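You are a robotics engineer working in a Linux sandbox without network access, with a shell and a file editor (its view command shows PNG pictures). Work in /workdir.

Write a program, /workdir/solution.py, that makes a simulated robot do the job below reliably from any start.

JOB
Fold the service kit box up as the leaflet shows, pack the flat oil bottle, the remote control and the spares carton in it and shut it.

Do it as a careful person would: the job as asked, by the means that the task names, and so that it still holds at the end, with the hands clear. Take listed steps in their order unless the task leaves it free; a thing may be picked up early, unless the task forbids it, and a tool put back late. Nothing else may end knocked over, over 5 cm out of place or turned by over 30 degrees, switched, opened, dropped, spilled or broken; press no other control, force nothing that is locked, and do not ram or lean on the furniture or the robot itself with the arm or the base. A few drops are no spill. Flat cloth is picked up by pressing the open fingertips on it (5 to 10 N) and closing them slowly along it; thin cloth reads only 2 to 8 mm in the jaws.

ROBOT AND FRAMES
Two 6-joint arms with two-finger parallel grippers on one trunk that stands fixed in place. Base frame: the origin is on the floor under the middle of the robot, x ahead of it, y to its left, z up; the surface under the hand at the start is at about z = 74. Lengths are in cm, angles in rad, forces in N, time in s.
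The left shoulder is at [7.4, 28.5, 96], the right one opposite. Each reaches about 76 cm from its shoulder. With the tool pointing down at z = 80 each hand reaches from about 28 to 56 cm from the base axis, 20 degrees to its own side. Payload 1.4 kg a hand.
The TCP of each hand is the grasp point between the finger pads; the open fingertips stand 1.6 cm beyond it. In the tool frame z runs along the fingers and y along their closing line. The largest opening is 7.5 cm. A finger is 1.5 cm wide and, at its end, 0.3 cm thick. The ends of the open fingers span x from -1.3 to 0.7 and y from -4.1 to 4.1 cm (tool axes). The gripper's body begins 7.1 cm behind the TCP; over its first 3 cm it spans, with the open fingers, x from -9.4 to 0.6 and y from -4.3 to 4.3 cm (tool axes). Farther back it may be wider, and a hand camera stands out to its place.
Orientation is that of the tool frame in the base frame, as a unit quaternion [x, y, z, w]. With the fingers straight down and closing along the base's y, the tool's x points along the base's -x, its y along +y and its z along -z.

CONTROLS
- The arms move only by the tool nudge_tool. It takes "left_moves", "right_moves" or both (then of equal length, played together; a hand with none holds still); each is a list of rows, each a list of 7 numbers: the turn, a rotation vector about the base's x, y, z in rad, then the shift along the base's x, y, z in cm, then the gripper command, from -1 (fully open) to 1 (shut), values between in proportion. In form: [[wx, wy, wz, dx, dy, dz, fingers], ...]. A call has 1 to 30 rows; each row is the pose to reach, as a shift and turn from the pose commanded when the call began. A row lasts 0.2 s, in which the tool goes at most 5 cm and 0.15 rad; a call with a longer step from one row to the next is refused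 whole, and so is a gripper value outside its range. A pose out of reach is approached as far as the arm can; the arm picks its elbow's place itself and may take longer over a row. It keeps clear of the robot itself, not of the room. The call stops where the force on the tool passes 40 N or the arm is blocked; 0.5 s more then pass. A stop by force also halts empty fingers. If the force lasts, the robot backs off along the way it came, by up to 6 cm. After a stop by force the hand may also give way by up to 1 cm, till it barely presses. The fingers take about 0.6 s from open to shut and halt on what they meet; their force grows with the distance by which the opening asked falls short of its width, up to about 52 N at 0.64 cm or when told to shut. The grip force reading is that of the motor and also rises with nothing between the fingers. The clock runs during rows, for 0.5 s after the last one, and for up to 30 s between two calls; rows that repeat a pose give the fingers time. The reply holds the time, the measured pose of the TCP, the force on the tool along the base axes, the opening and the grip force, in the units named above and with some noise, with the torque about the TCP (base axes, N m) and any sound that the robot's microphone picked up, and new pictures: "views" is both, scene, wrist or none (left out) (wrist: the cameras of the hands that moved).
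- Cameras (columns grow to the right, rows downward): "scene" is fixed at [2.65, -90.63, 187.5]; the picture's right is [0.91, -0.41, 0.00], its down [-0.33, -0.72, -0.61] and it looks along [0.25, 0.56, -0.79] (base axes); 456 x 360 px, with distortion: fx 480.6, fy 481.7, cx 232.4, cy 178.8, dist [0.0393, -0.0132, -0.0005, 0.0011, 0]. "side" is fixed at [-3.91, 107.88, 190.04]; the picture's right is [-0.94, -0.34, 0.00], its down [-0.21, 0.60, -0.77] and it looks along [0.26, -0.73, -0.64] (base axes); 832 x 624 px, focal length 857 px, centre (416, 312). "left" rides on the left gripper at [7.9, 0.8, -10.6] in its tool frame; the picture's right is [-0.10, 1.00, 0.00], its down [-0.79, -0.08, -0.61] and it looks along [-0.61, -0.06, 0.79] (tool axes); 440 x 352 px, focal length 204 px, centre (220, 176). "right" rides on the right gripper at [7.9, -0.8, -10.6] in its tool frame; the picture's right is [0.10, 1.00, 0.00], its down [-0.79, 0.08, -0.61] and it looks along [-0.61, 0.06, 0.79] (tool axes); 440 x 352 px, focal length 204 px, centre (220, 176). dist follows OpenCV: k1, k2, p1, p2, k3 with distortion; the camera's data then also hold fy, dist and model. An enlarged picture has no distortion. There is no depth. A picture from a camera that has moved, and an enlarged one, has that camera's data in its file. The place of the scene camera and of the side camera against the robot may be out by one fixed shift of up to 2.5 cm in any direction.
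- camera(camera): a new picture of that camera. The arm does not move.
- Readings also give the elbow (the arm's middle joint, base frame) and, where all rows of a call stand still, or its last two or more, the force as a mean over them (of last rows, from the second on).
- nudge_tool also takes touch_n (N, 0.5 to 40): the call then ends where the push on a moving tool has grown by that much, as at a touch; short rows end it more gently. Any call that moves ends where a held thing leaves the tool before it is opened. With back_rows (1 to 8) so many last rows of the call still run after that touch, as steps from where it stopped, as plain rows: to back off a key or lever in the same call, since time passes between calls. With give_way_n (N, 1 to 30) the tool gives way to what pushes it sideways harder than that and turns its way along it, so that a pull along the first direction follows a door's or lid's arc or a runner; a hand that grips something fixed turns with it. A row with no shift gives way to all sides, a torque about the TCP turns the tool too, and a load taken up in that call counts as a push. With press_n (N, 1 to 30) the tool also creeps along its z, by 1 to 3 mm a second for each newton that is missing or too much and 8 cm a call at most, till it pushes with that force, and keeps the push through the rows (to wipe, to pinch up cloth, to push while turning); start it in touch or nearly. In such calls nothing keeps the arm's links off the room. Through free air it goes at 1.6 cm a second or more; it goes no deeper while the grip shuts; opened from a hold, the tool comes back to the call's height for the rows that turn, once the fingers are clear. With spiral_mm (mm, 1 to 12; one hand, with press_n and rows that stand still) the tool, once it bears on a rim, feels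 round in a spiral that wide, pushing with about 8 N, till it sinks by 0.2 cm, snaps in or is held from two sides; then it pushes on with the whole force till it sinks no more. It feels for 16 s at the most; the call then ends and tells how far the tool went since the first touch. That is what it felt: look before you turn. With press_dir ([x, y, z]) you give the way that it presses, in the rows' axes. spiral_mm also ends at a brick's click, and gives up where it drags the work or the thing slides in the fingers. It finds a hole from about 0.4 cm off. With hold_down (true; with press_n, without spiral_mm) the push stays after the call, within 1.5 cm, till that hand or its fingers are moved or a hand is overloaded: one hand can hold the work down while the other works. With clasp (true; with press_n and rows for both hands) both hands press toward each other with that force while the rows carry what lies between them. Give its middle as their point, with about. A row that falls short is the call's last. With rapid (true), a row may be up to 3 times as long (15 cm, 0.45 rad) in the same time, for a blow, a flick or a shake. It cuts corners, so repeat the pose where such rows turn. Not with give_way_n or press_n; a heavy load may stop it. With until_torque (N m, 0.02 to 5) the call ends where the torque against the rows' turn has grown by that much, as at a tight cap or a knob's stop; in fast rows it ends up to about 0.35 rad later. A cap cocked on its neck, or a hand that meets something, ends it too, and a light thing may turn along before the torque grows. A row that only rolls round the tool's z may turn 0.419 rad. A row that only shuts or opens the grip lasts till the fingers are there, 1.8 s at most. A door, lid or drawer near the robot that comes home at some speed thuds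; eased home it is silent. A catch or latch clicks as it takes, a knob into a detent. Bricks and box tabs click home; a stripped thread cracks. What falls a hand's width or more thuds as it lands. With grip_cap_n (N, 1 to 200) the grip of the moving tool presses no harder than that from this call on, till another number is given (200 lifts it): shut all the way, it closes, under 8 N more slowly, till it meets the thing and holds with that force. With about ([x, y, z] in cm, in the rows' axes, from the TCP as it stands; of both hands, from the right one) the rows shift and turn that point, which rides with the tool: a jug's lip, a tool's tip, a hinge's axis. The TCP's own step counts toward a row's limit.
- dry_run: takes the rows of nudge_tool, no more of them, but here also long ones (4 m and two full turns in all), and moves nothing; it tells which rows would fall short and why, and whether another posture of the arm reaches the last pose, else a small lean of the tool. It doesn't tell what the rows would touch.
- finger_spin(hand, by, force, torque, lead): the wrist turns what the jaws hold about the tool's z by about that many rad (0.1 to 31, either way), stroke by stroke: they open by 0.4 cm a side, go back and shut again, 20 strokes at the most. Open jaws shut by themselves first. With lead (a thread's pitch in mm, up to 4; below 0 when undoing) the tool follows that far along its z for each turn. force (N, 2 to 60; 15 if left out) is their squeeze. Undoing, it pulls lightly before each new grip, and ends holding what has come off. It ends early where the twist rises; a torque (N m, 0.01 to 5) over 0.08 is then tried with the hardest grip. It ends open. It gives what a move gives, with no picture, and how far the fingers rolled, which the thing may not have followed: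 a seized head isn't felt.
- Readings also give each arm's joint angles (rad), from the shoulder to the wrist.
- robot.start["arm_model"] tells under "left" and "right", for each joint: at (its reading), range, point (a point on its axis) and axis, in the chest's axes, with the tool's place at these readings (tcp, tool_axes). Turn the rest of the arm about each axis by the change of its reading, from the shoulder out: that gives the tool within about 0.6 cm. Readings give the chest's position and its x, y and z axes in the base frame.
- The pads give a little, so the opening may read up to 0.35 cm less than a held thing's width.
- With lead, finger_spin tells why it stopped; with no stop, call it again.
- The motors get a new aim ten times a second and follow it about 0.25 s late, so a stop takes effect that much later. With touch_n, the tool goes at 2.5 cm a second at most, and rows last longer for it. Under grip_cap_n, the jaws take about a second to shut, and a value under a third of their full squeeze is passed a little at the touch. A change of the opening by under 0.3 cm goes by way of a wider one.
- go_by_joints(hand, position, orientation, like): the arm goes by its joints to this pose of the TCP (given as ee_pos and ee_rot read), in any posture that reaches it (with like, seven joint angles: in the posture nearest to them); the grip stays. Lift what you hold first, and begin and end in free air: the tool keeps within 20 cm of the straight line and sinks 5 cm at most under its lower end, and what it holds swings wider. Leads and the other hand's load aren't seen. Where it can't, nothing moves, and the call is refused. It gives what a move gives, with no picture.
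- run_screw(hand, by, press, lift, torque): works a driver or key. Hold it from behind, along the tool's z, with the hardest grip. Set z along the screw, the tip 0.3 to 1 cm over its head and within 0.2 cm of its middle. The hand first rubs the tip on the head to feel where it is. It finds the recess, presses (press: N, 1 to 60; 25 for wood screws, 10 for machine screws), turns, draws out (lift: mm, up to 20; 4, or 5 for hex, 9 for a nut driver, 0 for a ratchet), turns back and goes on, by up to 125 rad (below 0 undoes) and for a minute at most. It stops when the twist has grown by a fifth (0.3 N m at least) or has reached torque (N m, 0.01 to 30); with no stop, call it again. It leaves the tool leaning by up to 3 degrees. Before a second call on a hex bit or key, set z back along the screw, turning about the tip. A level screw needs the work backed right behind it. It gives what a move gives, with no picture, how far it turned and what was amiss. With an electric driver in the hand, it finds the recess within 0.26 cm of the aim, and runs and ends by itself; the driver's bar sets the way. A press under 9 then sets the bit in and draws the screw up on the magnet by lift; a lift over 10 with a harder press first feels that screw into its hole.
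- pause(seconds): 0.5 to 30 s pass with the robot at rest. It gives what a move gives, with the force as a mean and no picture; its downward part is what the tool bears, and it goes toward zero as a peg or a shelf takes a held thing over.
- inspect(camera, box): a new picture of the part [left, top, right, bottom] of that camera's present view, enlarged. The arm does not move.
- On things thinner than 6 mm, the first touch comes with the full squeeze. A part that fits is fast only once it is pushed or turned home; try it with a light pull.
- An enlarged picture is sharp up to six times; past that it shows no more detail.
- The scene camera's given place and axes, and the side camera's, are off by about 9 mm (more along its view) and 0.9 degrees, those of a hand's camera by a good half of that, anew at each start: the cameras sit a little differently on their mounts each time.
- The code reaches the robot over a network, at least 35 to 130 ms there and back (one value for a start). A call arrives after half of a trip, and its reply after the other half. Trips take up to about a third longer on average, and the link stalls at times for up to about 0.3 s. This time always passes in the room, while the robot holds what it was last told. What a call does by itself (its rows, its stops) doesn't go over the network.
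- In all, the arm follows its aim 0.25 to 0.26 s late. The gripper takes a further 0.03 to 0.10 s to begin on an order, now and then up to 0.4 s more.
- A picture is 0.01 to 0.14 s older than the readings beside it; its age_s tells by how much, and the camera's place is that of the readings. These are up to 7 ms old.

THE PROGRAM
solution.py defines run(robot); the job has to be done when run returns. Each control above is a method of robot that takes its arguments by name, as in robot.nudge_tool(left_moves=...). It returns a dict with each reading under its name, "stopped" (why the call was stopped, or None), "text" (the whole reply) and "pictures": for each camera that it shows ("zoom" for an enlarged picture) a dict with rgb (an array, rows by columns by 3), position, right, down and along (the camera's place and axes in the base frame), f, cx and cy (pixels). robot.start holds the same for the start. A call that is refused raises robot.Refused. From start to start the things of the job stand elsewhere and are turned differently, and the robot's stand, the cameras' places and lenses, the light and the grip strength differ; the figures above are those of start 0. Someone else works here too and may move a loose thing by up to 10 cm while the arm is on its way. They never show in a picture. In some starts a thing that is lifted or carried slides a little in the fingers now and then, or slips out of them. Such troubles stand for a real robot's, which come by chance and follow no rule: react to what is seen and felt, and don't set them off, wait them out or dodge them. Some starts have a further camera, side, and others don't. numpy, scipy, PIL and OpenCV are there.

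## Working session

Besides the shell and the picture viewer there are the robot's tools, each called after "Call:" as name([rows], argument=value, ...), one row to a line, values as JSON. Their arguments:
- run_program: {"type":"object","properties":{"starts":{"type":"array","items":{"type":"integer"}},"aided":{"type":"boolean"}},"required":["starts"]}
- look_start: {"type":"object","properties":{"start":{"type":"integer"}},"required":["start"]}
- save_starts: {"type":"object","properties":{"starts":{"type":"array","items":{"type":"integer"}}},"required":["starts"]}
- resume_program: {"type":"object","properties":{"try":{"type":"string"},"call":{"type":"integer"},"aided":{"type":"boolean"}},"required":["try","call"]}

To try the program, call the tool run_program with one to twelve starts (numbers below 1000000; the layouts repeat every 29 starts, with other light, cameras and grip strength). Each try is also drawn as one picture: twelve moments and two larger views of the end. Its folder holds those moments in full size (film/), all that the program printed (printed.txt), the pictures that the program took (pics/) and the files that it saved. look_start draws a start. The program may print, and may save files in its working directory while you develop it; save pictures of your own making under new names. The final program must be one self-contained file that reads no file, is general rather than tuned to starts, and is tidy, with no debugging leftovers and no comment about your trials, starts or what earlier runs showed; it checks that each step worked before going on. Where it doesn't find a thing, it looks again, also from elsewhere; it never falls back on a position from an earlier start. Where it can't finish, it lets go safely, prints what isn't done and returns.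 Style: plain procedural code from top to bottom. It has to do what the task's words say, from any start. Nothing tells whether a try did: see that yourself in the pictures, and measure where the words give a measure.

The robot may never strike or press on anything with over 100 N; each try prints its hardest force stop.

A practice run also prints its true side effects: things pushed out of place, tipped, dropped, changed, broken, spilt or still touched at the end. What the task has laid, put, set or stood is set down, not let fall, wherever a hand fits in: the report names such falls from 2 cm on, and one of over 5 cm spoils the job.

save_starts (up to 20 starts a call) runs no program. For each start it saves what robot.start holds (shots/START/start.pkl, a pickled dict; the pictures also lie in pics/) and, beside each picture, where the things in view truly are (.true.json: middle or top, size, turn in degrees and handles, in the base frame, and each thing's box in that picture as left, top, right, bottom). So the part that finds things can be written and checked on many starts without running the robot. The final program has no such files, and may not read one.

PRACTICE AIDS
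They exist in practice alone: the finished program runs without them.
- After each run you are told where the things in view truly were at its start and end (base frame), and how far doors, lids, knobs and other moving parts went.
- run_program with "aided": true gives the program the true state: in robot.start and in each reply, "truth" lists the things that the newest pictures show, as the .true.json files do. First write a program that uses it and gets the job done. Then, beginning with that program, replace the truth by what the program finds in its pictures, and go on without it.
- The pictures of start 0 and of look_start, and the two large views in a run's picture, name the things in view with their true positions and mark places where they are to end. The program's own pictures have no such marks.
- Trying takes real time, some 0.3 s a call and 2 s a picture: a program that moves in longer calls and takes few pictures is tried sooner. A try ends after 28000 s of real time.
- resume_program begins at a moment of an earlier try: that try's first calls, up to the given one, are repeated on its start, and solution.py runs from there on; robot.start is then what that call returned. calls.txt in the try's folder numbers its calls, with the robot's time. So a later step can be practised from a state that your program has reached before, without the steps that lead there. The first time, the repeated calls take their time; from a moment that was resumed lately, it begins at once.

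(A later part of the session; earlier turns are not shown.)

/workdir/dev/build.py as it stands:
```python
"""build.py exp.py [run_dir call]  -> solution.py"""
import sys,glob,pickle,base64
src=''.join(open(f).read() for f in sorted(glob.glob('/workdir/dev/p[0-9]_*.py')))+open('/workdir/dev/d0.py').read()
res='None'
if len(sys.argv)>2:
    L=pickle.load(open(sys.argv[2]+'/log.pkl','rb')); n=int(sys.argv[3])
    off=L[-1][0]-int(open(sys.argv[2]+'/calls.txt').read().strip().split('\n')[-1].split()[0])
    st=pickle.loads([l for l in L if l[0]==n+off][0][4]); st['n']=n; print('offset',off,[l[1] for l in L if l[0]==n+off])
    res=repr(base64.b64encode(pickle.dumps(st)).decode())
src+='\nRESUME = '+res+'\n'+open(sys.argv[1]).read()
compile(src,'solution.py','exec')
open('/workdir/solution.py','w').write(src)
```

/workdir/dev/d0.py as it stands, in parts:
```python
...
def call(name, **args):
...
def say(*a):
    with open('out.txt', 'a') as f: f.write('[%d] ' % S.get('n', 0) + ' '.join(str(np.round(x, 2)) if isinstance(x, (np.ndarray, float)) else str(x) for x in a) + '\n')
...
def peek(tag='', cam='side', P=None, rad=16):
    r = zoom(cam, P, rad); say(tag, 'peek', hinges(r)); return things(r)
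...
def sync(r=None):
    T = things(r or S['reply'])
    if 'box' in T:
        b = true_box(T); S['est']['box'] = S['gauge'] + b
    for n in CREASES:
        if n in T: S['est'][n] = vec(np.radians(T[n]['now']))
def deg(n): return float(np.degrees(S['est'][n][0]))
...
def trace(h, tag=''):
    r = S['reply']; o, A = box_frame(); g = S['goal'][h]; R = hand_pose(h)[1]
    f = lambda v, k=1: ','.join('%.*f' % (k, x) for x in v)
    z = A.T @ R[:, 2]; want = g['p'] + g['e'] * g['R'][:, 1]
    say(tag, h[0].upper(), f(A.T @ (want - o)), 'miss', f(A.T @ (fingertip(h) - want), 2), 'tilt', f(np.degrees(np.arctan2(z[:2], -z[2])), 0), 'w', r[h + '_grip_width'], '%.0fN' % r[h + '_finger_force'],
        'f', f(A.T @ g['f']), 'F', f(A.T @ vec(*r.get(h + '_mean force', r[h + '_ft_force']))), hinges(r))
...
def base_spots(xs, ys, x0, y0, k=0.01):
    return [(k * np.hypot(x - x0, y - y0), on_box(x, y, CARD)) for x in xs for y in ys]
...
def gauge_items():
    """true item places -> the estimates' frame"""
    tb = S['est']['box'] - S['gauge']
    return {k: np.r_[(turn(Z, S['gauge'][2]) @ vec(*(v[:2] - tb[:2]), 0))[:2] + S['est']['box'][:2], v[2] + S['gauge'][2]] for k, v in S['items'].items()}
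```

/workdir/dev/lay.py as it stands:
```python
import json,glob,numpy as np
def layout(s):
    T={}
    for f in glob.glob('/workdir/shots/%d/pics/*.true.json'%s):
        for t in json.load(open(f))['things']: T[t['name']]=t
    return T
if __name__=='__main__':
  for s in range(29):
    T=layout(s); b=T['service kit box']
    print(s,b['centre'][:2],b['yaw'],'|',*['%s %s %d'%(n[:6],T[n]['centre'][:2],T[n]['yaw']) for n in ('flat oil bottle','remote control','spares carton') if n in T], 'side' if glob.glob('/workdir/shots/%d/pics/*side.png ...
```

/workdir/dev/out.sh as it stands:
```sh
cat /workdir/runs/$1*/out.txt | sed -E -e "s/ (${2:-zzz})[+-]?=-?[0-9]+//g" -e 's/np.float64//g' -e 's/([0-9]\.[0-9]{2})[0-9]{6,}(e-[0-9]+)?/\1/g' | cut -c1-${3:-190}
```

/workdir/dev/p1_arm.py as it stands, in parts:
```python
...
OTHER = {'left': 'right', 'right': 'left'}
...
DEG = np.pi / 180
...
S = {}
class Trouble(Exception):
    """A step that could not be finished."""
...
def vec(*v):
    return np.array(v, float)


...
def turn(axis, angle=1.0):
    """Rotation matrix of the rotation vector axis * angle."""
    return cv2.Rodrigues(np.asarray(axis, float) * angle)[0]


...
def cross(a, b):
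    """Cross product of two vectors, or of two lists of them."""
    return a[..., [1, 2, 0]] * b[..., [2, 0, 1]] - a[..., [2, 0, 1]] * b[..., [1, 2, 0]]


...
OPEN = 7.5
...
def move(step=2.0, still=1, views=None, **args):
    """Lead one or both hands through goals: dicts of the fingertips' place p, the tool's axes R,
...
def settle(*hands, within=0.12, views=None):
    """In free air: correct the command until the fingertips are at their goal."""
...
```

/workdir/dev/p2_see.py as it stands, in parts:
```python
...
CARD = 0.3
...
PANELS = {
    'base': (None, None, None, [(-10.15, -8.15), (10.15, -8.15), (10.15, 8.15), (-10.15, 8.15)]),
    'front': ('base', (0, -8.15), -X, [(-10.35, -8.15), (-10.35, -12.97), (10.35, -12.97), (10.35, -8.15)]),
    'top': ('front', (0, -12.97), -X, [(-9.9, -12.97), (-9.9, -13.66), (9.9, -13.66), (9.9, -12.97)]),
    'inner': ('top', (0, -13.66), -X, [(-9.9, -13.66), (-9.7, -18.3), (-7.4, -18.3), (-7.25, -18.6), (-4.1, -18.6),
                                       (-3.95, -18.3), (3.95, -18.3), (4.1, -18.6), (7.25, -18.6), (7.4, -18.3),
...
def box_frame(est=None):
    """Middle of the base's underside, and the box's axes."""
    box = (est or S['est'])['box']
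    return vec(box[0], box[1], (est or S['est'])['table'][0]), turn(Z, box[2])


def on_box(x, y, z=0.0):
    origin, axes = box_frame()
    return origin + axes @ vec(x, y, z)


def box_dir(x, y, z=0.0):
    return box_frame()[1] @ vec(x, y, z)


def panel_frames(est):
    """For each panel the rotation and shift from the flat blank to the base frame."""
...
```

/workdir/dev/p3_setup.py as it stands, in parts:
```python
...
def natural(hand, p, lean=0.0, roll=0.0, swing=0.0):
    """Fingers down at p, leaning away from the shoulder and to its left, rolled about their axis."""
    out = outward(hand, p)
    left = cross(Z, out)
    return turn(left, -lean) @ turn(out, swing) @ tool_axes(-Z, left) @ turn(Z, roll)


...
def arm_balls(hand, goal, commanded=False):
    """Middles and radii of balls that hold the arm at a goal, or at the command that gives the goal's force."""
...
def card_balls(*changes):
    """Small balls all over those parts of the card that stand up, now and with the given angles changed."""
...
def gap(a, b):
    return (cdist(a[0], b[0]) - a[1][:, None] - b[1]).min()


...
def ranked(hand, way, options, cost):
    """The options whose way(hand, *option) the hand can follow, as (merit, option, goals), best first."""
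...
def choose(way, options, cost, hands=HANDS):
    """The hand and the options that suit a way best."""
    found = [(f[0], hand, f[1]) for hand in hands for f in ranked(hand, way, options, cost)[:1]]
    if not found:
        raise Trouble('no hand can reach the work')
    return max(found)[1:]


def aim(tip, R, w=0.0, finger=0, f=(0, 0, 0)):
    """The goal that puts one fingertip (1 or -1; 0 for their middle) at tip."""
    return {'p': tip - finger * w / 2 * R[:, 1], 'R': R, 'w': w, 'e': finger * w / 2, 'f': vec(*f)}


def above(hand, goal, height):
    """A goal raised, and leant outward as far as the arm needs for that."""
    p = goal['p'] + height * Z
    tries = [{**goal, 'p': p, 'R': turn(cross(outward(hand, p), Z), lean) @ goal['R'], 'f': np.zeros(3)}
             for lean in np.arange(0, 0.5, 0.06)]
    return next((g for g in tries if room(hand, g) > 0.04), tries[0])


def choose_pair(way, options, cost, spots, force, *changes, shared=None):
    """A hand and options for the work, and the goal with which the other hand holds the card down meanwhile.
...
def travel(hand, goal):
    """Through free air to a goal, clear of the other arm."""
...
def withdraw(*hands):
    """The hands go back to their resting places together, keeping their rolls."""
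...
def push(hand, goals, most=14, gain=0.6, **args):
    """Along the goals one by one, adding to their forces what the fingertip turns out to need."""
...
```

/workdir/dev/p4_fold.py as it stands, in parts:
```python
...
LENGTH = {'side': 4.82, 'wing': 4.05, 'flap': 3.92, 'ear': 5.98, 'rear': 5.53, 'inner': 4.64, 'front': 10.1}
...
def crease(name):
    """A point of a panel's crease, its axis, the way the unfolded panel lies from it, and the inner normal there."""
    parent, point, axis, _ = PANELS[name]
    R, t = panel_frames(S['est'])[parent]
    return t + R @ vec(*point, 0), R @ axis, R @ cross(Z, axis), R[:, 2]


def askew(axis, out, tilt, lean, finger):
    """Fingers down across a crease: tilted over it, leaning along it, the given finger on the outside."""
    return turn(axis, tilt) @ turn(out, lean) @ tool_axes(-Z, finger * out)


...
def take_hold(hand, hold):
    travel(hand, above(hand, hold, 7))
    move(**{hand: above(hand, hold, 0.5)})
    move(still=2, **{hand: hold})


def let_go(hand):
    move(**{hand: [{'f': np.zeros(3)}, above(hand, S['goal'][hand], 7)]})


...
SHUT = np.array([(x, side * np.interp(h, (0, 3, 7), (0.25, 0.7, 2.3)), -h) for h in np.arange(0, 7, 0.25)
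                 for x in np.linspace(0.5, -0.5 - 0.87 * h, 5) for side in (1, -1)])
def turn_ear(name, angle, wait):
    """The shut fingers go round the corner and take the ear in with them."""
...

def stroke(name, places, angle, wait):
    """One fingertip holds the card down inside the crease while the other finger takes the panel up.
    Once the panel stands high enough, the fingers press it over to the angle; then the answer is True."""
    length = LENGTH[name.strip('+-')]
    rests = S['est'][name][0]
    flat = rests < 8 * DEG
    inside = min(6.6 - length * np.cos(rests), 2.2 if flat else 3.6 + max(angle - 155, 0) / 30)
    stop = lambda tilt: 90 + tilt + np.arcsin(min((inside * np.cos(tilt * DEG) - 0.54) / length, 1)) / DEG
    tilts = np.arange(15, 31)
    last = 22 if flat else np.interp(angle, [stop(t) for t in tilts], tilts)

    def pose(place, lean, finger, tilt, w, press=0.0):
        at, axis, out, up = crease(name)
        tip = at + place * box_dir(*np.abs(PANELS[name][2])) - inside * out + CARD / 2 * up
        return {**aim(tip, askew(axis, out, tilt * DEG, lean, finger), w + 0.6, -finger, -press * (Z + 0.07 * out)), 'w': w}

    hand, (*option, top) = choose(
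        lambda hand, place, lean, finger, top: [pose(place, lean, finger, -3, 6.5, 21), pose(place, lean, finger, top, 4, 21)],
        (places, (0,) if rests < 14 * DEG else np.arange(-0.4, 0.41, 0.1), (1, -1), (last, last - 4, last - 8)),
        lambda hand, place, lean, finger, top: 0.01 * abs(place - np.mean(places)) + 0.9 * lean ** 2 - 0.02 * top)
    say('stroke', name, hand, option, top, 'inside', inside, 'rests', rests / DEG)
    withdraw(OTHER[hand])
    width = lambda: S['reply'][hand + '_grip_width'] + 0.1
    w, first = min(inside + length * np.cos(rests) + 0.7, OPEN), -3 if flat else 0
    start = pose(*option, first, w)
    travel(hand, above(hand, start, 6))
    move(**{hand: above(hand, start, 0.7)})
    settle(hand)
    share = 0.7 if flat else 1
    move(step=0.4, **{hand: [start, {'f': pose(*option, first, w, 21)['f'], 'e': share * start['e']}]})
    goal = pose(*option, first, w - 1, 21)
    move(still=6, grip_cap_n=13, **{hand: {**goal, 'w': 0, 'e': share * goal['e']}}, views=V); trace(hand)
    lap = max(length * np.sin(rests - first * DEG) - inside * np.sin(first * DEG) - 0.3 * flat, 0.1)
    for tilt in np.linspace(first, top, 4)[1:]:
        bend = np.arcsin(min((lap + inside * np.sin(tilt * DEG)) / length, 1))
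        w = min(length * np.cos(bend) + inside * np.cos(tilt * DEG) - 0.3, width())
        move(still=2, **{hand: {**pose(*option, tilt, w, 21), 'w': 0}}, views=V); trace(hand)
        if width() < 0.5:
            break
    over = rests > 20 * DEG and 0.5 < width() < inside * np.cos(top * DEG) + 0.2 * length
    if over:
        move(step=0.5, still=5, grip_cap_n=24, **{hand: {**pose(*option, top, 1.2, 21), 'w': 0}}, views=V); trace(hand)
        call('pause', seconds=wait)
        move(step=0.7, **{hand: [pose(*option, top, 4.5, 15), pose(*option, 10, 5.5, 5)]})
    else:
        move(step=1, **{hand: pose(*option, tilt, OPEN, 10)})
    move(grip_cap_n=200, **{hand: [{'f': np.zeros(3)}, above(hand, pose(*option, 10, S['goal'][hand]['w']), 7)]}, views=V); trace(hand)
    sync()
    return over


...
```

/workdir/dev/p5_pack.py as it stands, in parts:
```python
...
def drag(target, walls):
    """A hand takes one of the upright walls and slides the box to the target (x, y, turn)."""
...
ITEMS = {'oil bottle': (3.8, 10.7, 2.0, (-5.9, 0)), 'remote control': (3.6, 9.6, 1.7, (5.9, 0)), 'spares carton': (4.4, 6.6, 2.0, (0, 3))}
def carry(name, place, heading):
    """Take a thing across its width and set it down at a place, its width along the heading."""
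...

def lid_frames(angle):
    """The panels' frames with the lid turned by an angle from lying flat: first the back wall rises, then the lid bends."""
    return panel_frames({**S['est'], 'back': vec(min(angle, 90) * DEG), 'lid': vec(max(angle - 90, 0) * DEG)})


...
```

```bash
cd /workdir; sh dev/out.sh 046 'front|top|inner|side|ear|rear' 170 | sed -E 's/ f [-0-9.,]+ F / F /' | head -64; python3 dev/lay.py | cut -c1-200
```

```text
[403] stroke wing+ left [21, 0, 1] 38 inside 2.2 rests 0.6
[410]  L 8.5,21.0,0.2 miss 0.22,-0.43,-0.41 tilt -2,-1 w 5.24 14N F 2.3,-0.5,18.1 flap=97 wing+=1 wing-=72 box [40.7, -7.9, 74.2] -1.0 t0
[411]  L 7.5,21.0,0.3 miss 0.31,-0.47,-0.44 tilt 11,-2 w 5.16 9N F 4.0,-0.9,18.6 flap=97 wing+=19 wing-=72
[412]  L 7.5,21.0,0.3 miss 0.37,-0.51,-0.63 tilt 24,-2 w 4.04 0N F 5.3,-0.2,15.3 flap=97 wing+=20 wing-=72 box [40.5, -8.0, 74.2] -1.0 t0
[413] STOP stopped in row 5 (left hand): the arm was blocked (hand on something outside); the commanded pose is now the m
[413]  L 7.3,20.6,-0.9 miss 0.00,0.00,0.00 tilt 37,-2 w 0.0 0N F 5.2,-0.5,14.0 flap=97 wing+=13 wing-=72
[415]  L 7.5,21.0,7.3 miss -0.87,0.18,-0.57 tilt 8,-0 w 7.44 0N F -1.8,2.0,0.1 flap=97 wing+=13 wing-=72 box [40.1, -8.1, 74.2] 0.0 t0
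[415] stroke wing+ left [21, 0, 1] 38 inside 2.65 rests 12.8
[422]  L 7.0,21.0,0.3 miss -0.16,-0.38,-0.44 tilt -1,-1 w 6.08 12N F 2.4,-0.2,18.8 flap=97 wing+=13 wing-=72
[423]  L 7.0,21.0,0.3 miss -0.17,-0.48,-0.34 tilt 12,-1 w 5.86 8N F 3.5,-0.5,19.3 flap=97 wing+=33 wing-=72
[424]  L 7.0,21.0,0.3 miss -0.11,-0.54,-0.47 tilt 25,-2 w 4.82 6N F 3.9,-0.1,16.9 flap=97 wing+=49 wing-=72 box [40.0, -8.1, 74.2] 0.0 t0
[425] STOP stopped in row 5 (left hand): the arm was blocked; the commanded pose is now the measured one
[425]  L 7.7,20.7,-0.2 miss 0.00,0.00,0.00 tilt 39,-2 w 3.3 0N F 6.8,-0.6,13.9 flap=97 wing+=24 wing-=72 box [39.4, -8.3, 74.2] 0.0 t0
[426] STOP stopped in row 11 (left hand): the arm was blocked; the commanded pose is now the measured one
[426]  L 7.4,20.6,-0.3 miss 0.00,0.00,0.00 tilt 38,-3 w 0.0 42N F 5.9,0.1,17.5 flap=97 wing+=24 wing-=72 box [39.3, -8.3, 74.2] 1.0 t0
[429]  L 7.0,21.0,7.3 miss -0.77,0.22,-0.84 tilt 7,0 w 5.48 0N F 1.8,-1.1,-1.2 flap=97 wing+=23 wing-=72 box [39.0, -8.5, 74.2] 1.0 t0
[429] stroke wing- left [21, (-1.11), -1] 30.18 inside 3.3 rests 71.7
[436]  L -6.4,21.0,0.3 miss 0.27,-0.39,-0.21 tilt -0,-0 w 3.16 10N F -1.5,-0.9,21.7 flap=97 wing+=23 wing-=92
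[437]  L -6.4,21.0,0.3 miss -0.26,-0.17,-0.31 tilt -11,0 w 2.98 6N F -2.2,-0.2,20.8 flap=97 wing+=23 wing-=107
[438]  L -6.4,21.0,0.3 miss -0.05,-0.11,-0.45 tilt -21,-0 w 2.38 5N F -1.8,0.2,19.7 flap=97 wing+=23 wing-=133
[439]  L -6.4,21.0,0.3 miss 0.16,-0.02,-0.72 tilt -30,1 w 1.28 12N F -1.6,0.6,17.6 flap=97 wing+=23 wing-=156
[440]  L -6.4,21.0,0.3 miss -0.47,0.02,-0.45 tilt -32,1 w 1.2 21N F -2.3,0.3,19.1 flap=97 wing+=23 wing-=156
[443]  L -6.4,21.0,7.3 miss -0.36,0.10,-0.21 tilt -10,-0 w 5.52 0N F -0.6,0.6,-1.3 flap=97 wing+=23 wing-=93
[443] stroke flap left [0, (-1.11), 1] 34.28 inside 4.05 rests 96.9
[450]  L -0.0,24.2,0.3 miss -0.44,0.23,-0.47 tilt -0,-1 w 3.82 8N F -0.8,4.5,24.7 flap=98 wing+=23 wing-=93
[451]  L -0.0,24.2,0.3 miss -0.35,-0.61,-0.53 tilt 0,10 w 2.56 3N F -0.5,1.3,24.1 flap=160 wing+=23 wing-=93
[452]  L -0.0,24.2,0.3 miss -0.49,-0.79,-0.71 tilt 0,21 w 1.26 6N F -0.4,0.5,22.8 flap=168 wing+=23 wing-=93
[453]  L -0.0,24.2,0.3 miss -0.53,-0.48,-0.64 tilt 1,33 w 0.72 8N F -1.0,0.6,23.4 flap=170 wing+=23 wing-=93 box [39.0, -8.5, 74.1] 1.0 t0
[454]  L -0.0,24.2,0.3 miss -0.51,-0.40,-0.60 tilt 1,33 w 0.66 20N F -0.9,1.4,23.9 flap=170 wing+=23 wing-=93 box [39.0, -8.5, 74.2] 1.0 t0
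[457]  L -0.0,24.2,7.3 miss -0.71,0.30,-0.82 tilt 0,9 w 5.46 0N F -0.1,-0.1,-1.5 flap=103 wing+=23 wing-=93
[459] flap peek flap=103 wing+=23 wing-=93
[459] raise left (0.25, (-0.59), -0.25) hold [0.  0.  0.3] [ 0.06  0.34 -0.94]
[468]  L -0.0,28.5,1.0 miss -0.26,-1.23,-0.15 tilt 5,-22 w 0.0 45N F 0.2,2.9,-0.2 flap=137 wing-=93 box [39.0, -8.5, 74.1] 1.0 t0
[469]  L 0.0,26.1,9.5 miss -0.33,-2.64,0.35 tilt 6,-26 w 0.0 45N F -0.6,0.9,-0.6 flap=103
[470]  L -0.0,19.0,17.1 miss -0.79,-1.98,-0.61 tilt 5,-24 w 0.0 46N F -0.5,0.5,0.0 wing-=93
[471]  L -0.0,6.5,20.3 miss -1.28,0.17,-2.40 tilt 4,-18 w 0.0 45N F -1.7,2.3,-0.9 wing-=93
[473]  L -0.0,20.7,19.6 miss -0.78,-0.16,-0.36 tilt 6,-21 w 0.0 45N F 0.7,-0.5,-1.0 flap=103 wing-=93
[477]  peek flap=103 wing+=23 wing-=93
0 [48.9, -0.1] -176.0 | flat o [38.3, -40.5] 87 remote [55.2, -41.3] 37 spares [33.4, 19.7] 76 side
1 [47.8, 7.6] 152.0 | flat o [37.1, -31.6] -77 remote [54.3, -29.3] 152 spares [39.7, 40.6] -98 side
2 [40.8, -7.7] -23.0 | flat o [50.7, -31.5] -105 remote [65.4, -14.6] 118 spares [32.8, 39.2] -15 side
3 [46.6, -1.6] 11.0 | flat o [39.4, -27.7] 108 remote [56.3, -26.2] -169 spares [48.0, 41.8] 125 side
4 [46.8, 1.0] -4.0 | flat o [44.3, -25.2] 159 remote [76.1, -19.7] -80 spares [48.8, 39.9] -19 side
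5 [44.8, -10.8] -5.0 | flat o [35.2, -37.0] 23 remote [65.1, -43.8] -157 spares [34.3, 33.0] 34 side
6 [48.4, -14.9] -3.0 | flat o [48.4, -36.0] 0 remote [58.5, -37.7] -82 spares [30.1, 27.9] -66 side
7 [41.3, -7.9] -10.0 | flat o [42.3, -39.9] 101 remote [30.0, -34.9] -107 spares [30.3, 27.5] -177 side
8 [46.2, -12.2] 16.0 | flat o [32.3, -36.2] -27 remote [57.0, -36.5] 95 spares [37.7, 32.2] -124 side
9 [41.1, -7.5] -7.0 | flat o [39.0, -33.7] -113 remote [55.6, -32.0] 30 spares [44.3, 31.9] 162 side
10 [45.5, -19.4] -30.0 | flat o [43.0, -46.3] 85 remote [64.0, -44.0] 3 spares [52.6, 27.1] -137 side
11 [33.7, -17.7] -24.0 | flat o [41.4, -55.2] 158 remote [54.9, -40.0] 40 spares [40.1, 21.8] -42 side
12 [39.0, -18.0] -34.0 | flat o [25.2, -40.1] 148 remote [58.5, -38.9] -55 spares [56.5, 19.2] 0 side
13 [41.3, -12.5] 5.0 | flat o [47.3, -35.9] -123 remote [70.9, -25.4] 51 spares [64.3, 30.0] -40 side
14 [47.6, -1.7] -3.0 | flat o [28.5, -24.2] 167 remote [38.6, -27.3] 150 spares [34.5, 36.1] 168 side
15 [47.0, -3.3] 10.0 | flat o [45.6, -27.3] 63 remote [63.9, -25.0] -162 spares [72.3, 28.3] -117 side
16 [49.7, -14.3] 5.0 | flat o [41.7, -41.0] 180 remote [53.2, -39.0] 79 spares [49.3, 28.2] -173 side
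17 [45.3, -8.2] -7.0 | flat o [37.4, -34.8] -87 remote [60.0, -34.1] 91 spares [36.9, 25.2] -63 side
18 [47.5, -9.7] 22.0 | flat o [41.0, -34.3] -98 remote [65.9, -32.5] 118 spares [60.0, 38.2] -22 side
19 [38.1, 8.0] 169.0 | flat o [37.4, -36.7] -6 remote [53.7, -28.5] -50 spares [51.4, 33.3] -1 side
20 [43.0, -7.5] 20.0 | flat o [37.0, -33.1] 134 remote [64.7, -29.6] -19 spares [41.6, 41.1] -154 side
21 [51.2, -11.6] 32.0 | flat o [44.4, -39.0] -172 remote [69.2, -38.4] -81 spares [49.0, 27.9] 100 side
22 [41.1, 8.3] -173.0 | flat o [66.3, -25.1] -105 remote [48.2, -31.6] 36 spares [39.1, 35.6] 65 side
23 [38.4, -16.5] -4.0 | flat o [30.4, -47.3] 116 remote [46.7, -41.6] -79 spares [46.7, 23.0] -159 side
24 [46.2, -6.3] -14.0 | flat o [50.8, -44.7] -162 remote [49.3, -32.3] -111 spares [52.9, 37.3] 112 side
25 [50.3, -16.5] 1.0 | flat o [38.0, -40.3] -55 remote [58.1, -43.2] -102 spares [52.1, 20.9] -111 side
26 [52.7, 5.4] 33.0 | flat o [48.0, -24.1] 152 remote [60.8, -22.4] 107 spares [71.5, 45.0] 120 side
27 [37.8, -1.9] 20.0 | flat o [40.1, -39.2] -120 remote [61.6, -24.4] 15 spares [56.7, 36.7] -85 side
28 [44.3, -2.1] -14.0 | flat o [41.6, -30.6] 89 remote [33.3, -23.2] 75 spares [41.1, 36.1] 19 side
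```

```bash
cd /workdir && python3 - <<'EOF'
p='dev/p4_fold.py'; s=open(p).read()
a=s.index("def stroke(name")
s=s[:a]+'''def stroke(name, places, angle, wait):
    """One fingertip holds the card down inside the crease while the other finger takes the panel up,
    as far as it will go or to the angle."""
    length = LENGTH[name.strip('+-')]
    rests = S['est'][name][0]
    flat = rests < 8 * DEG
    inside = min(6.6 - length * np.cos(rests), 2.2 if flat else 3.6)
    stop = lambda tilt: 90 + tilt + np.arcsin(min((inside * np.cos(tilt * DEG) - 0.54) / length, 1)) / DEG
    tilts = np.arange(15, 31)
    last = 22 if flat else 30 if rests < 35 * DEG else np.interp(angle, [stop(t) for t in tilts], tilts)

    def pose(place, lean, finger, tilt, w, press=0.0):
        at, axis, out, up = crease(name)
        tip = at + place * box_dir(*np.abs(PANELS[name][2])) - inside * out + CARD / 2 * up
        inward = 0.07 if flat or rests > 50 * DEG else np.interp(tilt, (5, 25), (0.07, 0.3))
        return {**aim(tip, askew(axis, out, tilt * DEG, lean, finger), w + 0.6, -finger, -press * (Z + inward * out)), 'w': w}

    hand, (*option, top) = choose(
        lambda hand, place, lean, finger, top: [pose(place, lean, finger, -3, 6.5, 21), pose(place, lean, finger, top, 4, 21)],
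        (places, (0,) if rests < 14 * DEG else np.arange(-0.4, 0.41, 0.1), (1, -1), (last, last - 4, last - 8)),
        lambda hand, place, lean, finger, top: 0.01 * abs(place - np.mean(places)) + 0.9 * lean ** 2 - 0.02 * top)
    say('stroke', name, hand, option, top, 'inside', inside, 'rests', rests / DEG)
    withdraw(OTHER[hand])
    width = lambda: S['reply'][hand + '_grip_width'] + 0.1
    shut = inside * np.cos(top * DEG) + length * np.cos((angle - top) * DEG) if angle < 110 else 0
    w, first = min(inside + length * np.cos(rests) + 0.7, OPEN), -3 if flat else 0
    start = pose(*option, first, w)
    travel(hand, above(hand, start, 6))
    move(**{hand: above(hand, start, 0.7)})
    settle(hand)
    share = 0.7 if flat else 1
    move(step=0.4, **{hand: [start, {'f': pose(*option, first, w, 21)['f'], 'e': share * start['e']}]})
    goal = pose(*option, first, w - 1, 21)
    move(still=6, grip_cap_n=13 if flat else 15, **{hand: {**goal, 'w': shut, 'e': share * goal['e']}}, views=V); trace(hand)
    lap = max(length * np.sin(rests - first * DEG) - inside * np.sin(first * DEG) - 0.3 * flat, 0.1)
    for tilt in np.r_[np.linspace(first, top, 4)[1:], [top, top] * (not flat)]:
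        bend = np.arcsin(min((lap + inside * np.sin(tilt * DEG)) / length, 1))
        w = max(min(length * np.cos(bend) + inside * np.cos(tilt * DEG) - 0.3, width()), shut)
        move(still=2, **{hand: {**pose(*option, tilt, w, 21), 'w': shut}}, views=V); trace(hand)
        if width() < 0.5:
            break
    if not flat and 0.5 < width() < inside * np.cos(top * DEG):
        call('pause', seconds=wait)
    move(step=0.7, **{hand: [pose(*option, tilt, min(max(width() + 2, 4.5), OPEN), 15), pose(*option, 10, OPEN, 5)]})
    move(grip_cap_n=200, **{hand: [{'f': np.zeros(3)}, above(hand, pose(*option, 10, OPEN), 7)]}, views=V); trace(hand)
    sync()


def fold(name, places, angle, least):
    for _ in range(7):
        if S['est'][name][0] > least * DEG:
            return
        stroke(name, places, angle, 10)
'''
open(p,'w').write(s)
p='dev/p5_pack.py'; s=open(p).read()
a=s.index("def lid_frames(")
s=s[:a]+'''def lid_angles(angle, flap=None):
    """The lid turned by an angle from lying flat: first the back wall rises, then the lid bends."""
    return {'back': min(angle, 90), 'lid': max(angle - 90, 0), 'flap': S['est']['flap'][0] / DEG if flap is None else flap}


def bent(angles):
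    return panel_frames({**S['est'], **{name: vec(a * DEG) for name, a in angles.items()}})


def bear_on(frame, place, R, edge):
    """Where the shut fingers' tips are when they touch a lid panel from outside, over a place on it,
    and how far they then stand off the card."""
    axes, origin = frame
    points = SHUT @ R.T @ axes
    lead = points[(place[1] + points[:, 1] > edge[0]) & (place[1] + points[:, 1] < edge[1]), 2].max()
    return origin + axes @ vec(*place, -CARD / 2 - lead), lead


POSTURES = ((-0.15, 0.05, 0.25, 0.45, 0.65), np.arange(-1.8, 1.9, 0.3), (-0.5, -0.25, 0, 0.25, 0.5))


def raise_back():
    """One hand takes the flap and lifts the lid and the back wall by it."""
    frames = {a: bent(lid_angles(a))['flap'] for a in range(0, 91, 10)}
    rests = S['est']['flap'][0] / DEG

    def pose(hand, place, lean, finger, first, top, a, w=0.0, force=0.0):
        axes, origin = frames[a]
        tilt = max(first, rests - 90 + a)
        return aim(origin + axes @ vec(place, 29.4, 0), askew(box_dir(1, 0), box_dir(0, 1), tilt * DEG, lean, finger), w,
                   f=force * turn(box_dir(1, 0), a * DEG) @ vec(*box_dir(0, 0.5)[:2], 1))

    hand, option, hold = choose_pair(lambda hand, *o: [pose(hand, *o, a) for a in (0, o[-1], 30)],
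                                     ((-4, 0, 4), np.arange(-0.6, 0.61, 0.15), (1, -1), (-30, -22), (60, 70, 80, 90)),
                                     lambda hand, place, lean, finger, first, top: 0.005 * abs(place) + 0.3 * lean ** 2 + 0.003 * (first - top),
                                     base_spots((-4, 0, 4), (-3, 0), 0, 0), 16)
    say('raise', hand, option, 'hold', box_frame()[1].T @ (hold['p'] - on_box(0, 0)), hold['R'][:, 2])
    withdraw()
    take_hold(OTHER[hand], hold)
    start = pose(hand, *option, 0, 4)
    start['p'] = start['p'] + box_dir(0, 0.5, 0.6)
    travel(hand, {**start, 'p': start['p'] - 6 * start['R'][:, 2]})
    move(**{hand: start}, views=V); trace(hand)
    move(still=5, grip_cap_n=25, **{hand: pose(hand, *option, 0)}, views=V); trace(hand)
    top = option[-1]
    for part in (range(10, 31, 10), range(40, top + 1, 10)):
        move(step=1.2, **{hand: [pose(hand, *option, a, 0, 1.5) for a in part]}, views=V); trace(hand)
    call('pause', seconds=8)
    move(step=1.2, **{hand: [pose(hand, *option, a) for a in range(top - 10, top // 2 - 5, -10)]}, views=V); trace(hand)
    move(still=2, grip_cap_n=200, **{hand: {'w': 4}})
    away = S['goal'][hand]['p'] - 5 * S['goal'][hand]['R'][:, 2]
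    move(**{hand: [{'p': away}, {'p': away + 3 * Z}]}, views=V); trace(hand)
    let_go(OTHER[hand])


def back_off(hand, length):
    """Let the force go and draw the hand back along its fingers."""
    goal = S['goal'][hand]
    move(**{hand: [{'f': np.zeros(3)}, {'p': goal['p'] - length * goal['R'][:, 2]}]})


def lower_lid(upto=145):
    """The shut fingers take the lid up and over while the other hand holds the front wall down."""
    begin = (S['est']['back'][0] + S['est']['lid'][0]) / DEG
    frames = {a: bent(lid_angles(a))['lid'] for a in (30, 45, 60, 75, 90, 105, 118, 130, 138, upto)}
    frames[begin] = panel_frames(S['est'])['lid']

    def pose(hand, lean, roll, swing, a, force=2.0):
        R = natural(hand, on_box(0, 5), lean, roll, swing)
        tip, lead = bear_on(frames[a], (0, np.interp(a, (20, 60, 110, 145), (26.9, 26.0, 26.0, 24))), R, (13, 28.3))
        return {**aim(tip, R, f=force * frames[a][0] @ vec(0, -np.interp(a, (30, 60), (1.5, 0)), 1)), 'lead': lead}

    hand, option, hold = choose_pair(lambda hand, *o: [pose(hand, *o, a) for a in (begin, 90, 118, upto)], POSTURES,
                                     lambda hand, lean, roll, swing: 0.15 * (lean ** 2 + swing ** 2) + 0.1 * pose(hand, lean, roll, swing, 90)['lead'],
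                                     [(0.003 * abs(x), on_box(x, -7.95, 5.1)) for x in (-6, -3, 0, 3, 6)], 12,
                                     lid_angles(118), lid_angles(132), lid_angles(upto))
    say('lower', hand, option, 'hold', box_frame()[1].T @ (hold['p'] - on_box(0, 0)), hold['R'][:, 2], hold['R'][:, 1])
    withdraw()
    take_hold(OTHER[hand], hold); trace(OTHER[hand])
    start = pose(hand, *option, begin, 0)
    start['p'] = start['p'] + box_dir(0, 4)
    travel(hand, above(hand, start, 6))
    move(**{hand: start})
    for part in ((begin, 30, 45, 60, 75), (90, 105, 118), (130, 138, upto)):
        move(step=1.2, **{hand: [pose(hand, *option, a) for a in part if a >= begin]}, views=V); trace(hand)
    call('pause', seconds=8)
    back_off(OTHER[hand], 6)
    S['est'].update(back=vec(90 * DEG), lid=vec((upto - 90) * DEG))
    return hand


def tuck_flap(rear):
    """The front hand takes the lid over by its flap; the rear hand stands behind the back wall as a post
    while the flap is pressed in and led down behind the front wall."""
    front, rests = OTHER[rear], S['est']['flap'][0] / DEG
    now = 90 + S['est']['lid'][0] / DEG
    path = [(now, rests), (now + 3, rests + 8), (150, 70), (153, 85), (156, 98), (160, 108), (164, 110), (168, 110), (171, 108)]

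    def pose(hand, lean, roll, swing, a, b, share=1.0, off=0.0):
        R, frames = natural(hand, on_box(0, -8), lean, roll, swing), bent(lid_angles(a, b))
        tip, lead = bear_on(frames['flap'], (0, 30.6), R, (28.3, 32.2))
        levers = [tip - frames[name][1] - frames[name][0] @ vec(0, y, 0) for name, y in (('lid', 12.95), ('flap', 28.27))]
        f = np.linalg.solve([cross(box_dir(1, 0), lever) for lever in levers] + [box_dir(1, 0)],
                            vec(25, np.interp(b, (rests, 100), (4, 25)), 0))
        return {**aim(tip - off * frames['flap'][0][:, 2], R, f=share * f), 'lead': lead}

    def flap_cost(hand, *o):
        first, last = pose(hand, *o, *path[0]), pose(hand, *o, *path[5])
        return 0.1 * (o[0] ** 2 + o[2] ** 2) + 0.5 * (first['lead'] + last['lead'] - (SHUT @ last['R'].T)[:, 2].min())

    def post(hand, lean, roll, swing, force=0.0):
        R = natural(hand, on_box(0, 9), lean, roll, swing)
        points = SHUT @ R.T @ box_frame()[1]
        lead = [-points[(points[:, 2] > low) & (points[:, 2] < 4.9), 1].min() for low in (-9, 3.9)]
        return {**aim(on_box(0, 8.5 + lead[0], -points[:, 2].min()), R, f=force * box_dir(0, -0.2, -1)), 'lead': lead}

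    busy = arm_balls(rear, S['goal'][rear])
    options = [f for f in ranked(front, lambda hand, *o: [pose(hand, *o, *path[k]) for k in (0, 5, -1)],
                                 ((-0.15, 0.05, 0.25, 0.45, 0.65, 0.85), np.arange(-1.8, 1.9, 0.3), (-0.5, -0.25, 0, 0.25, 0.5, 0.75)), flap_cost)
               if gap(arm_balls(front, f[2][0]), busy) > 0.5]
    if not options:
        raise Trouble('the flap cannot be reached')
    option = options[0][1]
    say('tuck', option, [round(g['lead'], 2) for g in options[0][2]], options[0][2][0]['R'][:, 2], [g['f'] for g in options[0][2]])
    start = pose(front, *option, *path[0], 0, 2)
    move(**{front: [{'p': start['p'] + box_dir(0, -7, 1), 'R': start['R']}, {'p': start['p'] + box_dir(0, -2, 1)}]}, views=V); trace(front); sync()
    move(step=1, **{front: [pose(front, *option, *path[0], 0, 1), pose(front, *option, *path[1])]}, views=V); trace(front)
    back_off(rear, 5)
    card = card_balls()
    posts = [f for f in ranked(rear, lambda hand, *o: [post(hand, *o, 20)], POSTURES,
                               lambda hand, *o: 0.2 * (o[0] ** 2 + o[2] ** 2) + 0.1 * post(hand, *o)['lead'][0] - 0.5 * np.diff(post(hand, *o)['lead'])[0])
             if gap(arm_balls(rear, f[2][0]), (card[0][card[0][:, 2] > on_box(0, 0, 6.5)[2]], 0.3)) > 0]
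    if not posts:
        raise Trouble('there is no room behind the box')
    say('post', posts[0][1], posts[0][2][0]['lead'], posts[0][2][0]['R'][:, 2])
    stand = post(rear, *posts[0][1])
    move(**{rear: [{'p': stand['p'] + box_dir(0, 2, 14), 'R': stand['R']}, {'p': stand['p'] + box_dir(0, 2.5, 8)}]}, views=V); trace(rear); sync()
    stand = post(rear, *posts[0][1])
    move(**{rear: [{'p': stand['p'] + box_dir(0, 1.5, 0.6)}, {'p': stand['p'] + box_dir(0, 0, 0.5)}]})
    settle(rear)
    move(still=2, **{rear: [stand, post(rear, *posts[0][1], 20)]}, views=V); trace(rear)
    S['est']['box'][:2] += box_dir(0, 0.2)[:2]
    push(front, [pose(front, *option, *step) for step in path[2:]], most=16, views=V)
    peek()
    last = S['goal'][front]
    move(step=0.5, **{front: {'p': last['p'] + box_dir(0, -1.5, 0.6), 'f': np.zeros(3)}}, views=V); trace(front)
    peek()
    move(**{front: {'p': last['p'] + box_dir(0, -2, 6)}}, views=V); trace(front)
    move(**{front: [{'p': on_box(0, -4.5, 10)}, {'p': on_box(0, -4.5, 7.5)}]}, views=V); trace(front)
    push(front, [aim(on_box(0, -4.5, z), last['R'], f=-3 * Z) for z in (6.5, 5.7, 5.1, 4.9, 4.9)], most=12, views=V)
    call('pause', seconds=10)
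    move(**{rear: [{'f': np.zeros(3)}, {'p': stand['p'] + box_dir(0, 2, 1)}, {'p': stand['p'] + box_dir(0, 2, 9)}]}, views=V); trace(rear)
    move(step=0.7, **{front: [{'f': np.zeros(3)}, {'p': on_box(0, -5, 9)}]}, views=V); trace(front)
'''
open(p,'w').write(s)
p='dev/p3_setup.py'; s=open(p).read()
s=s.replace("return (cdist(a[0], b[0]) - a[1][:, None] - b[1]).min()","return (cdist(a[0], b[0]) - a[1][:, None] - b[1]).min()")
open(p,'w').write(s)
EOF
cat > dev/e39.py <<'EOF'
def recentre(tol=1.2):
    b = S['est']['box'] - S['gauge']
    if abs(b[0] - 39) > tol or abs(b[1] + 7) > 2 or abs(b[2]) > 0.08:
        drag(vec(39, -7, 0) + S['gauge'], ('side-', 'side+')); sync()
def main(robot):
    sync(); say(S['est']['table'], S['gauge'], S['est']['box'])
    S['est']['rear+'] = S['est']['rear-'] = vec(75 * DEG)
    recentre()
    turn_ear('rear+', 152, 6); sync()
    turn_ear('rear-', 152, 6); sync()
    for w in ('wing-', 'wing+'):
        for _ in range(7):
            recentre()
            if deg(w) > 85: break
            stroke(w, (19, 21, 23, 25), 152, 10)
    recentre()
    fold('flap', (-3, 0, 3), 95, 36)
    withdraw(); peek('lid', P=on_box(0, 20)); sync(); recentre()
    raise_back(); withdraw(); peek(); sync()
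    S['items'] = {'oil bottle': vec(42.3, -39.9, 101 * DEG), 'remote control': vec(30.0, -34.9, -107 * DEG), 'spares carton': vec(29.1, 28.0, 167 * DEG)}
    S['items'] = gauge_items()
    for name in ITEMS:
        carry(name, on_box(*ITEMS[name][3], CARD), S['est']['box'][2])
    withdraw(); peek(); sync()
    tuck_flap(lower_lid()); withdraw(); peek(); call('pause', seconds=20); peek()
EOF
cat > tmp/e.py <<'EOF'
def main(robot):
    S['est']['box']=vec(39,-7,0); S['est']['flap']=vec(45*DEG); S['est']['wing+']=S['est']['wing-']=vec(90*DEG)
    raise_back(); withdraw()
    S['est']['back']=vec(38*DEG)
    tuck_flap(lower_lid()); withdraw()
EOF
sh dev/out.sh 041 | head -12; sh dev/out.sh 042 | head -5;  sh dev/out.sh 043 | head -5; grep -n "table" dev/e3[1-5].py
python3 dev/build.py tmp/e.py runs/041_start7 275;  python3 dev/mock.py 7 runs/041_start7 275 2>&1 | tail -30 | cut -c1-250
```

```text
[266] drag right ('side-', 0, (1.11), 1)
[270]  R -10.2,-0.0,2.2 miss -0.05,-0.18,-0.24 tilt -1,-0 w 0.22 31N f 0.0,0.0,0.0 F -0.1,-0.0,0.4 front=90 top=80 inner=99 side+=90 ear+=90 rear+=80 side-=90 ear-=90 rear-=76 box [41.3, -7.
[271]  R -12.8,-1.0,2.2 miss 0.19,-0.14,-0.08 tilt -1,-0 w 0.22 31N f 0.0,0.0,0.0 F 1.0,1.4,-1.5 front=90 top=80 inner=99 side+=90 ear+=90 rear+=80 side-=90 ear-=90 rear-=76 box [38.9, -7.0,
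[275]  R -12.8,-1.0,9.2 miss 0.07,-0.03,0.07 tilt 0,0 w 4.02 0N f 0.0,0.0,0.0 F -0.0,-0.4,-0.8 front=90 top=80 inner=99 side+=90 ear+=90 rear+=80 side-=90 ear-=90 rear-=76 box [38.7, -6.7, 7
[276]  peek front=90 top=80 inner=99 side+=90 rear+=80 side-=90 ear-=90 rear-=76
[276] pinch wing+ left (22, (0.09), 1)
[283]  L 10.3,22.0,0.3 miss 0.29,-0.50,-0.32 tilt -3,5 w 5.16 0N f 0.0,0.0,-19.0 F -1.6,0.9,17.8 front=90 top=80 side+=90 rear+=80 ear-=90 rear-=76
[284]  L 9.9,22.0,0.3 miss 0.32,-0.39,-0.52 tilt -3,5 w 3.6 16N f 0.0,0.0,-19.0 F 2.3,-0.4,16.2 front=90 top=80 side+=90 rear+=80 ear-=90 rear-=76 box [38.8, -6.6, 74.2] -1.0 t0
[285]  L 9.2,22.0,0.4 miss 0.06,-0.70,-0.53 tilt 27,4 w 3.12 0N f 0.0,0.0,-19.0 F 1.7,0.3,15.3 front=90 top=80 side+=90 rear+=80 ear-=90 rear-=76
[287]  L 9.2,22.0,7.4 miss 0.14,-0.04,0.28 tilt 16,6 w 5.42 0N f 0.0,0.0,0.0 F -2.8,0.2,0.2 front=90 top=80 side+=90 rear+=80 ear-=90 rear-=76 box [38.8, -6.7, 74.2] 0.0 t0
[287] push wing+ left (22, -0.2, (-0.29), -1) hold [-6.  15.5  0.3] [ 0.03  0.04 -1.  ]
[291]  R -6.0,15.5,0.3 miss -0.12,0.22,0.53 tilt 1,2 w 0.0 45N f 0.0,0.0,-22.0 F -1.0,-0.5,24.6 inner=99 side+=90 rear+=80 side-=90 ear-=90 rear-=76
[275] fold wing+ left [22, (0.29), 1] 30
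[282]  L 8.6,22.0,0.2 miss 0.26,-0.51,-0.13 tilt -2,16 w 7.42 0N f -3.3,-0.0,-22.0 F 0.3,1.1,23.4 front=90 top=80 inner=99 side+=90 rear+=80 rear-=76 box [38.7, -6.8, 74.2] 0.0 t0
[283]  L 8.4,22.0,0.2 miss 0.21,-0.60,-0.23 tilt -2,15 w 5.72 8N f -3.3,-0.0,-22.0 F 3.5,0.2,21.0 front=90 top=80 inner=99 side+=90 rear+=80 rear-=76 box [38.9, -6.8, 74.2] -1.0 t0
[283] inside 2.07
[284]  L 7.6,22.0,0.3 miss -0.79,-0.74,-0.38 tilt 6,15 w 4.32 0N f -3.3,-0.0,-22.0 F 3.2,-0.3,20.5 front=90 top=80 side+=90 rear+=80 wing+=1 side-=90 rear-=76
[322] fold wing+ left [22, (0.19), 1] 30
[328]  L 8.6,22.0,0.2 miss 0.34,-0.54,-0.15 tilt -2,10 w 7.36 0N f -1.8,0.0,-22.0 F -3.6,0.7,22.2 front=90 top=80 flap=87 side+=90 rear+=79 wing+=1 ear-=90 rear-=76 box [38.7, -7.7, 74.2] -1
[329]  L 8.4,22.0,0.2 miss 0.42,-0.65,-0.27 tilt -2,10 w 5.68 12N f -1.8,0.0,-22.0 F 2.1,0.1,20.1 front=90 top=80 flap=87 side+=90 rear+=79 wing+=1 ear-=90 rear-=76 box [39.0, -7.7, 74.2] -1
[329] inside 2.03
[330]  L 7.7,22.0,0.3 miss -0.44,-0.74,-0.38 tilt 7,9 w 4.32 0N f -1.8,0.0,-22.0 F 2.5,-0.3,20.7 front=90 top=80 flap=87 side+=90 rear+=79 wing+=1 ear-=90 rear-=76
offset 0 ['nudge_tool']
[275] raise left (0, np.float64(-0.29999999999999993), 1, -30, 60) hold [0.  0.  0.3] [ 0.04  0.03 -1.  ]
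[290] lower left (0.25, np.float64(-0.8999999999999999), -0.25) hold [ 0.   -7.95  5.1 ] [-0.16  0.45 -0.88] [0.92 0.39 0.04]
[300] tuck (0.05, np.float64(0.3000000000000005), 0.25) [np.float64(0.04), np.float64(0.31), np.float64(0.7)] [-0.06  0.25 -0.97] [array([ 0.        ,  0.05629528, -1.71280391]), array([ 0.        ,  9.96773381, -3.62795841]), array([ 0.        ,  9.
[303] post (0.05, np.float64(-0.8999999999999999), -0.25) [np.float64(0.3440642490966398), np.float64(0.3440642490966398)] [-0.12 -0.22 -0.97]
[314]  peek 
[316]  peek 
 cpu 6.7 sim 126 calls 47
```

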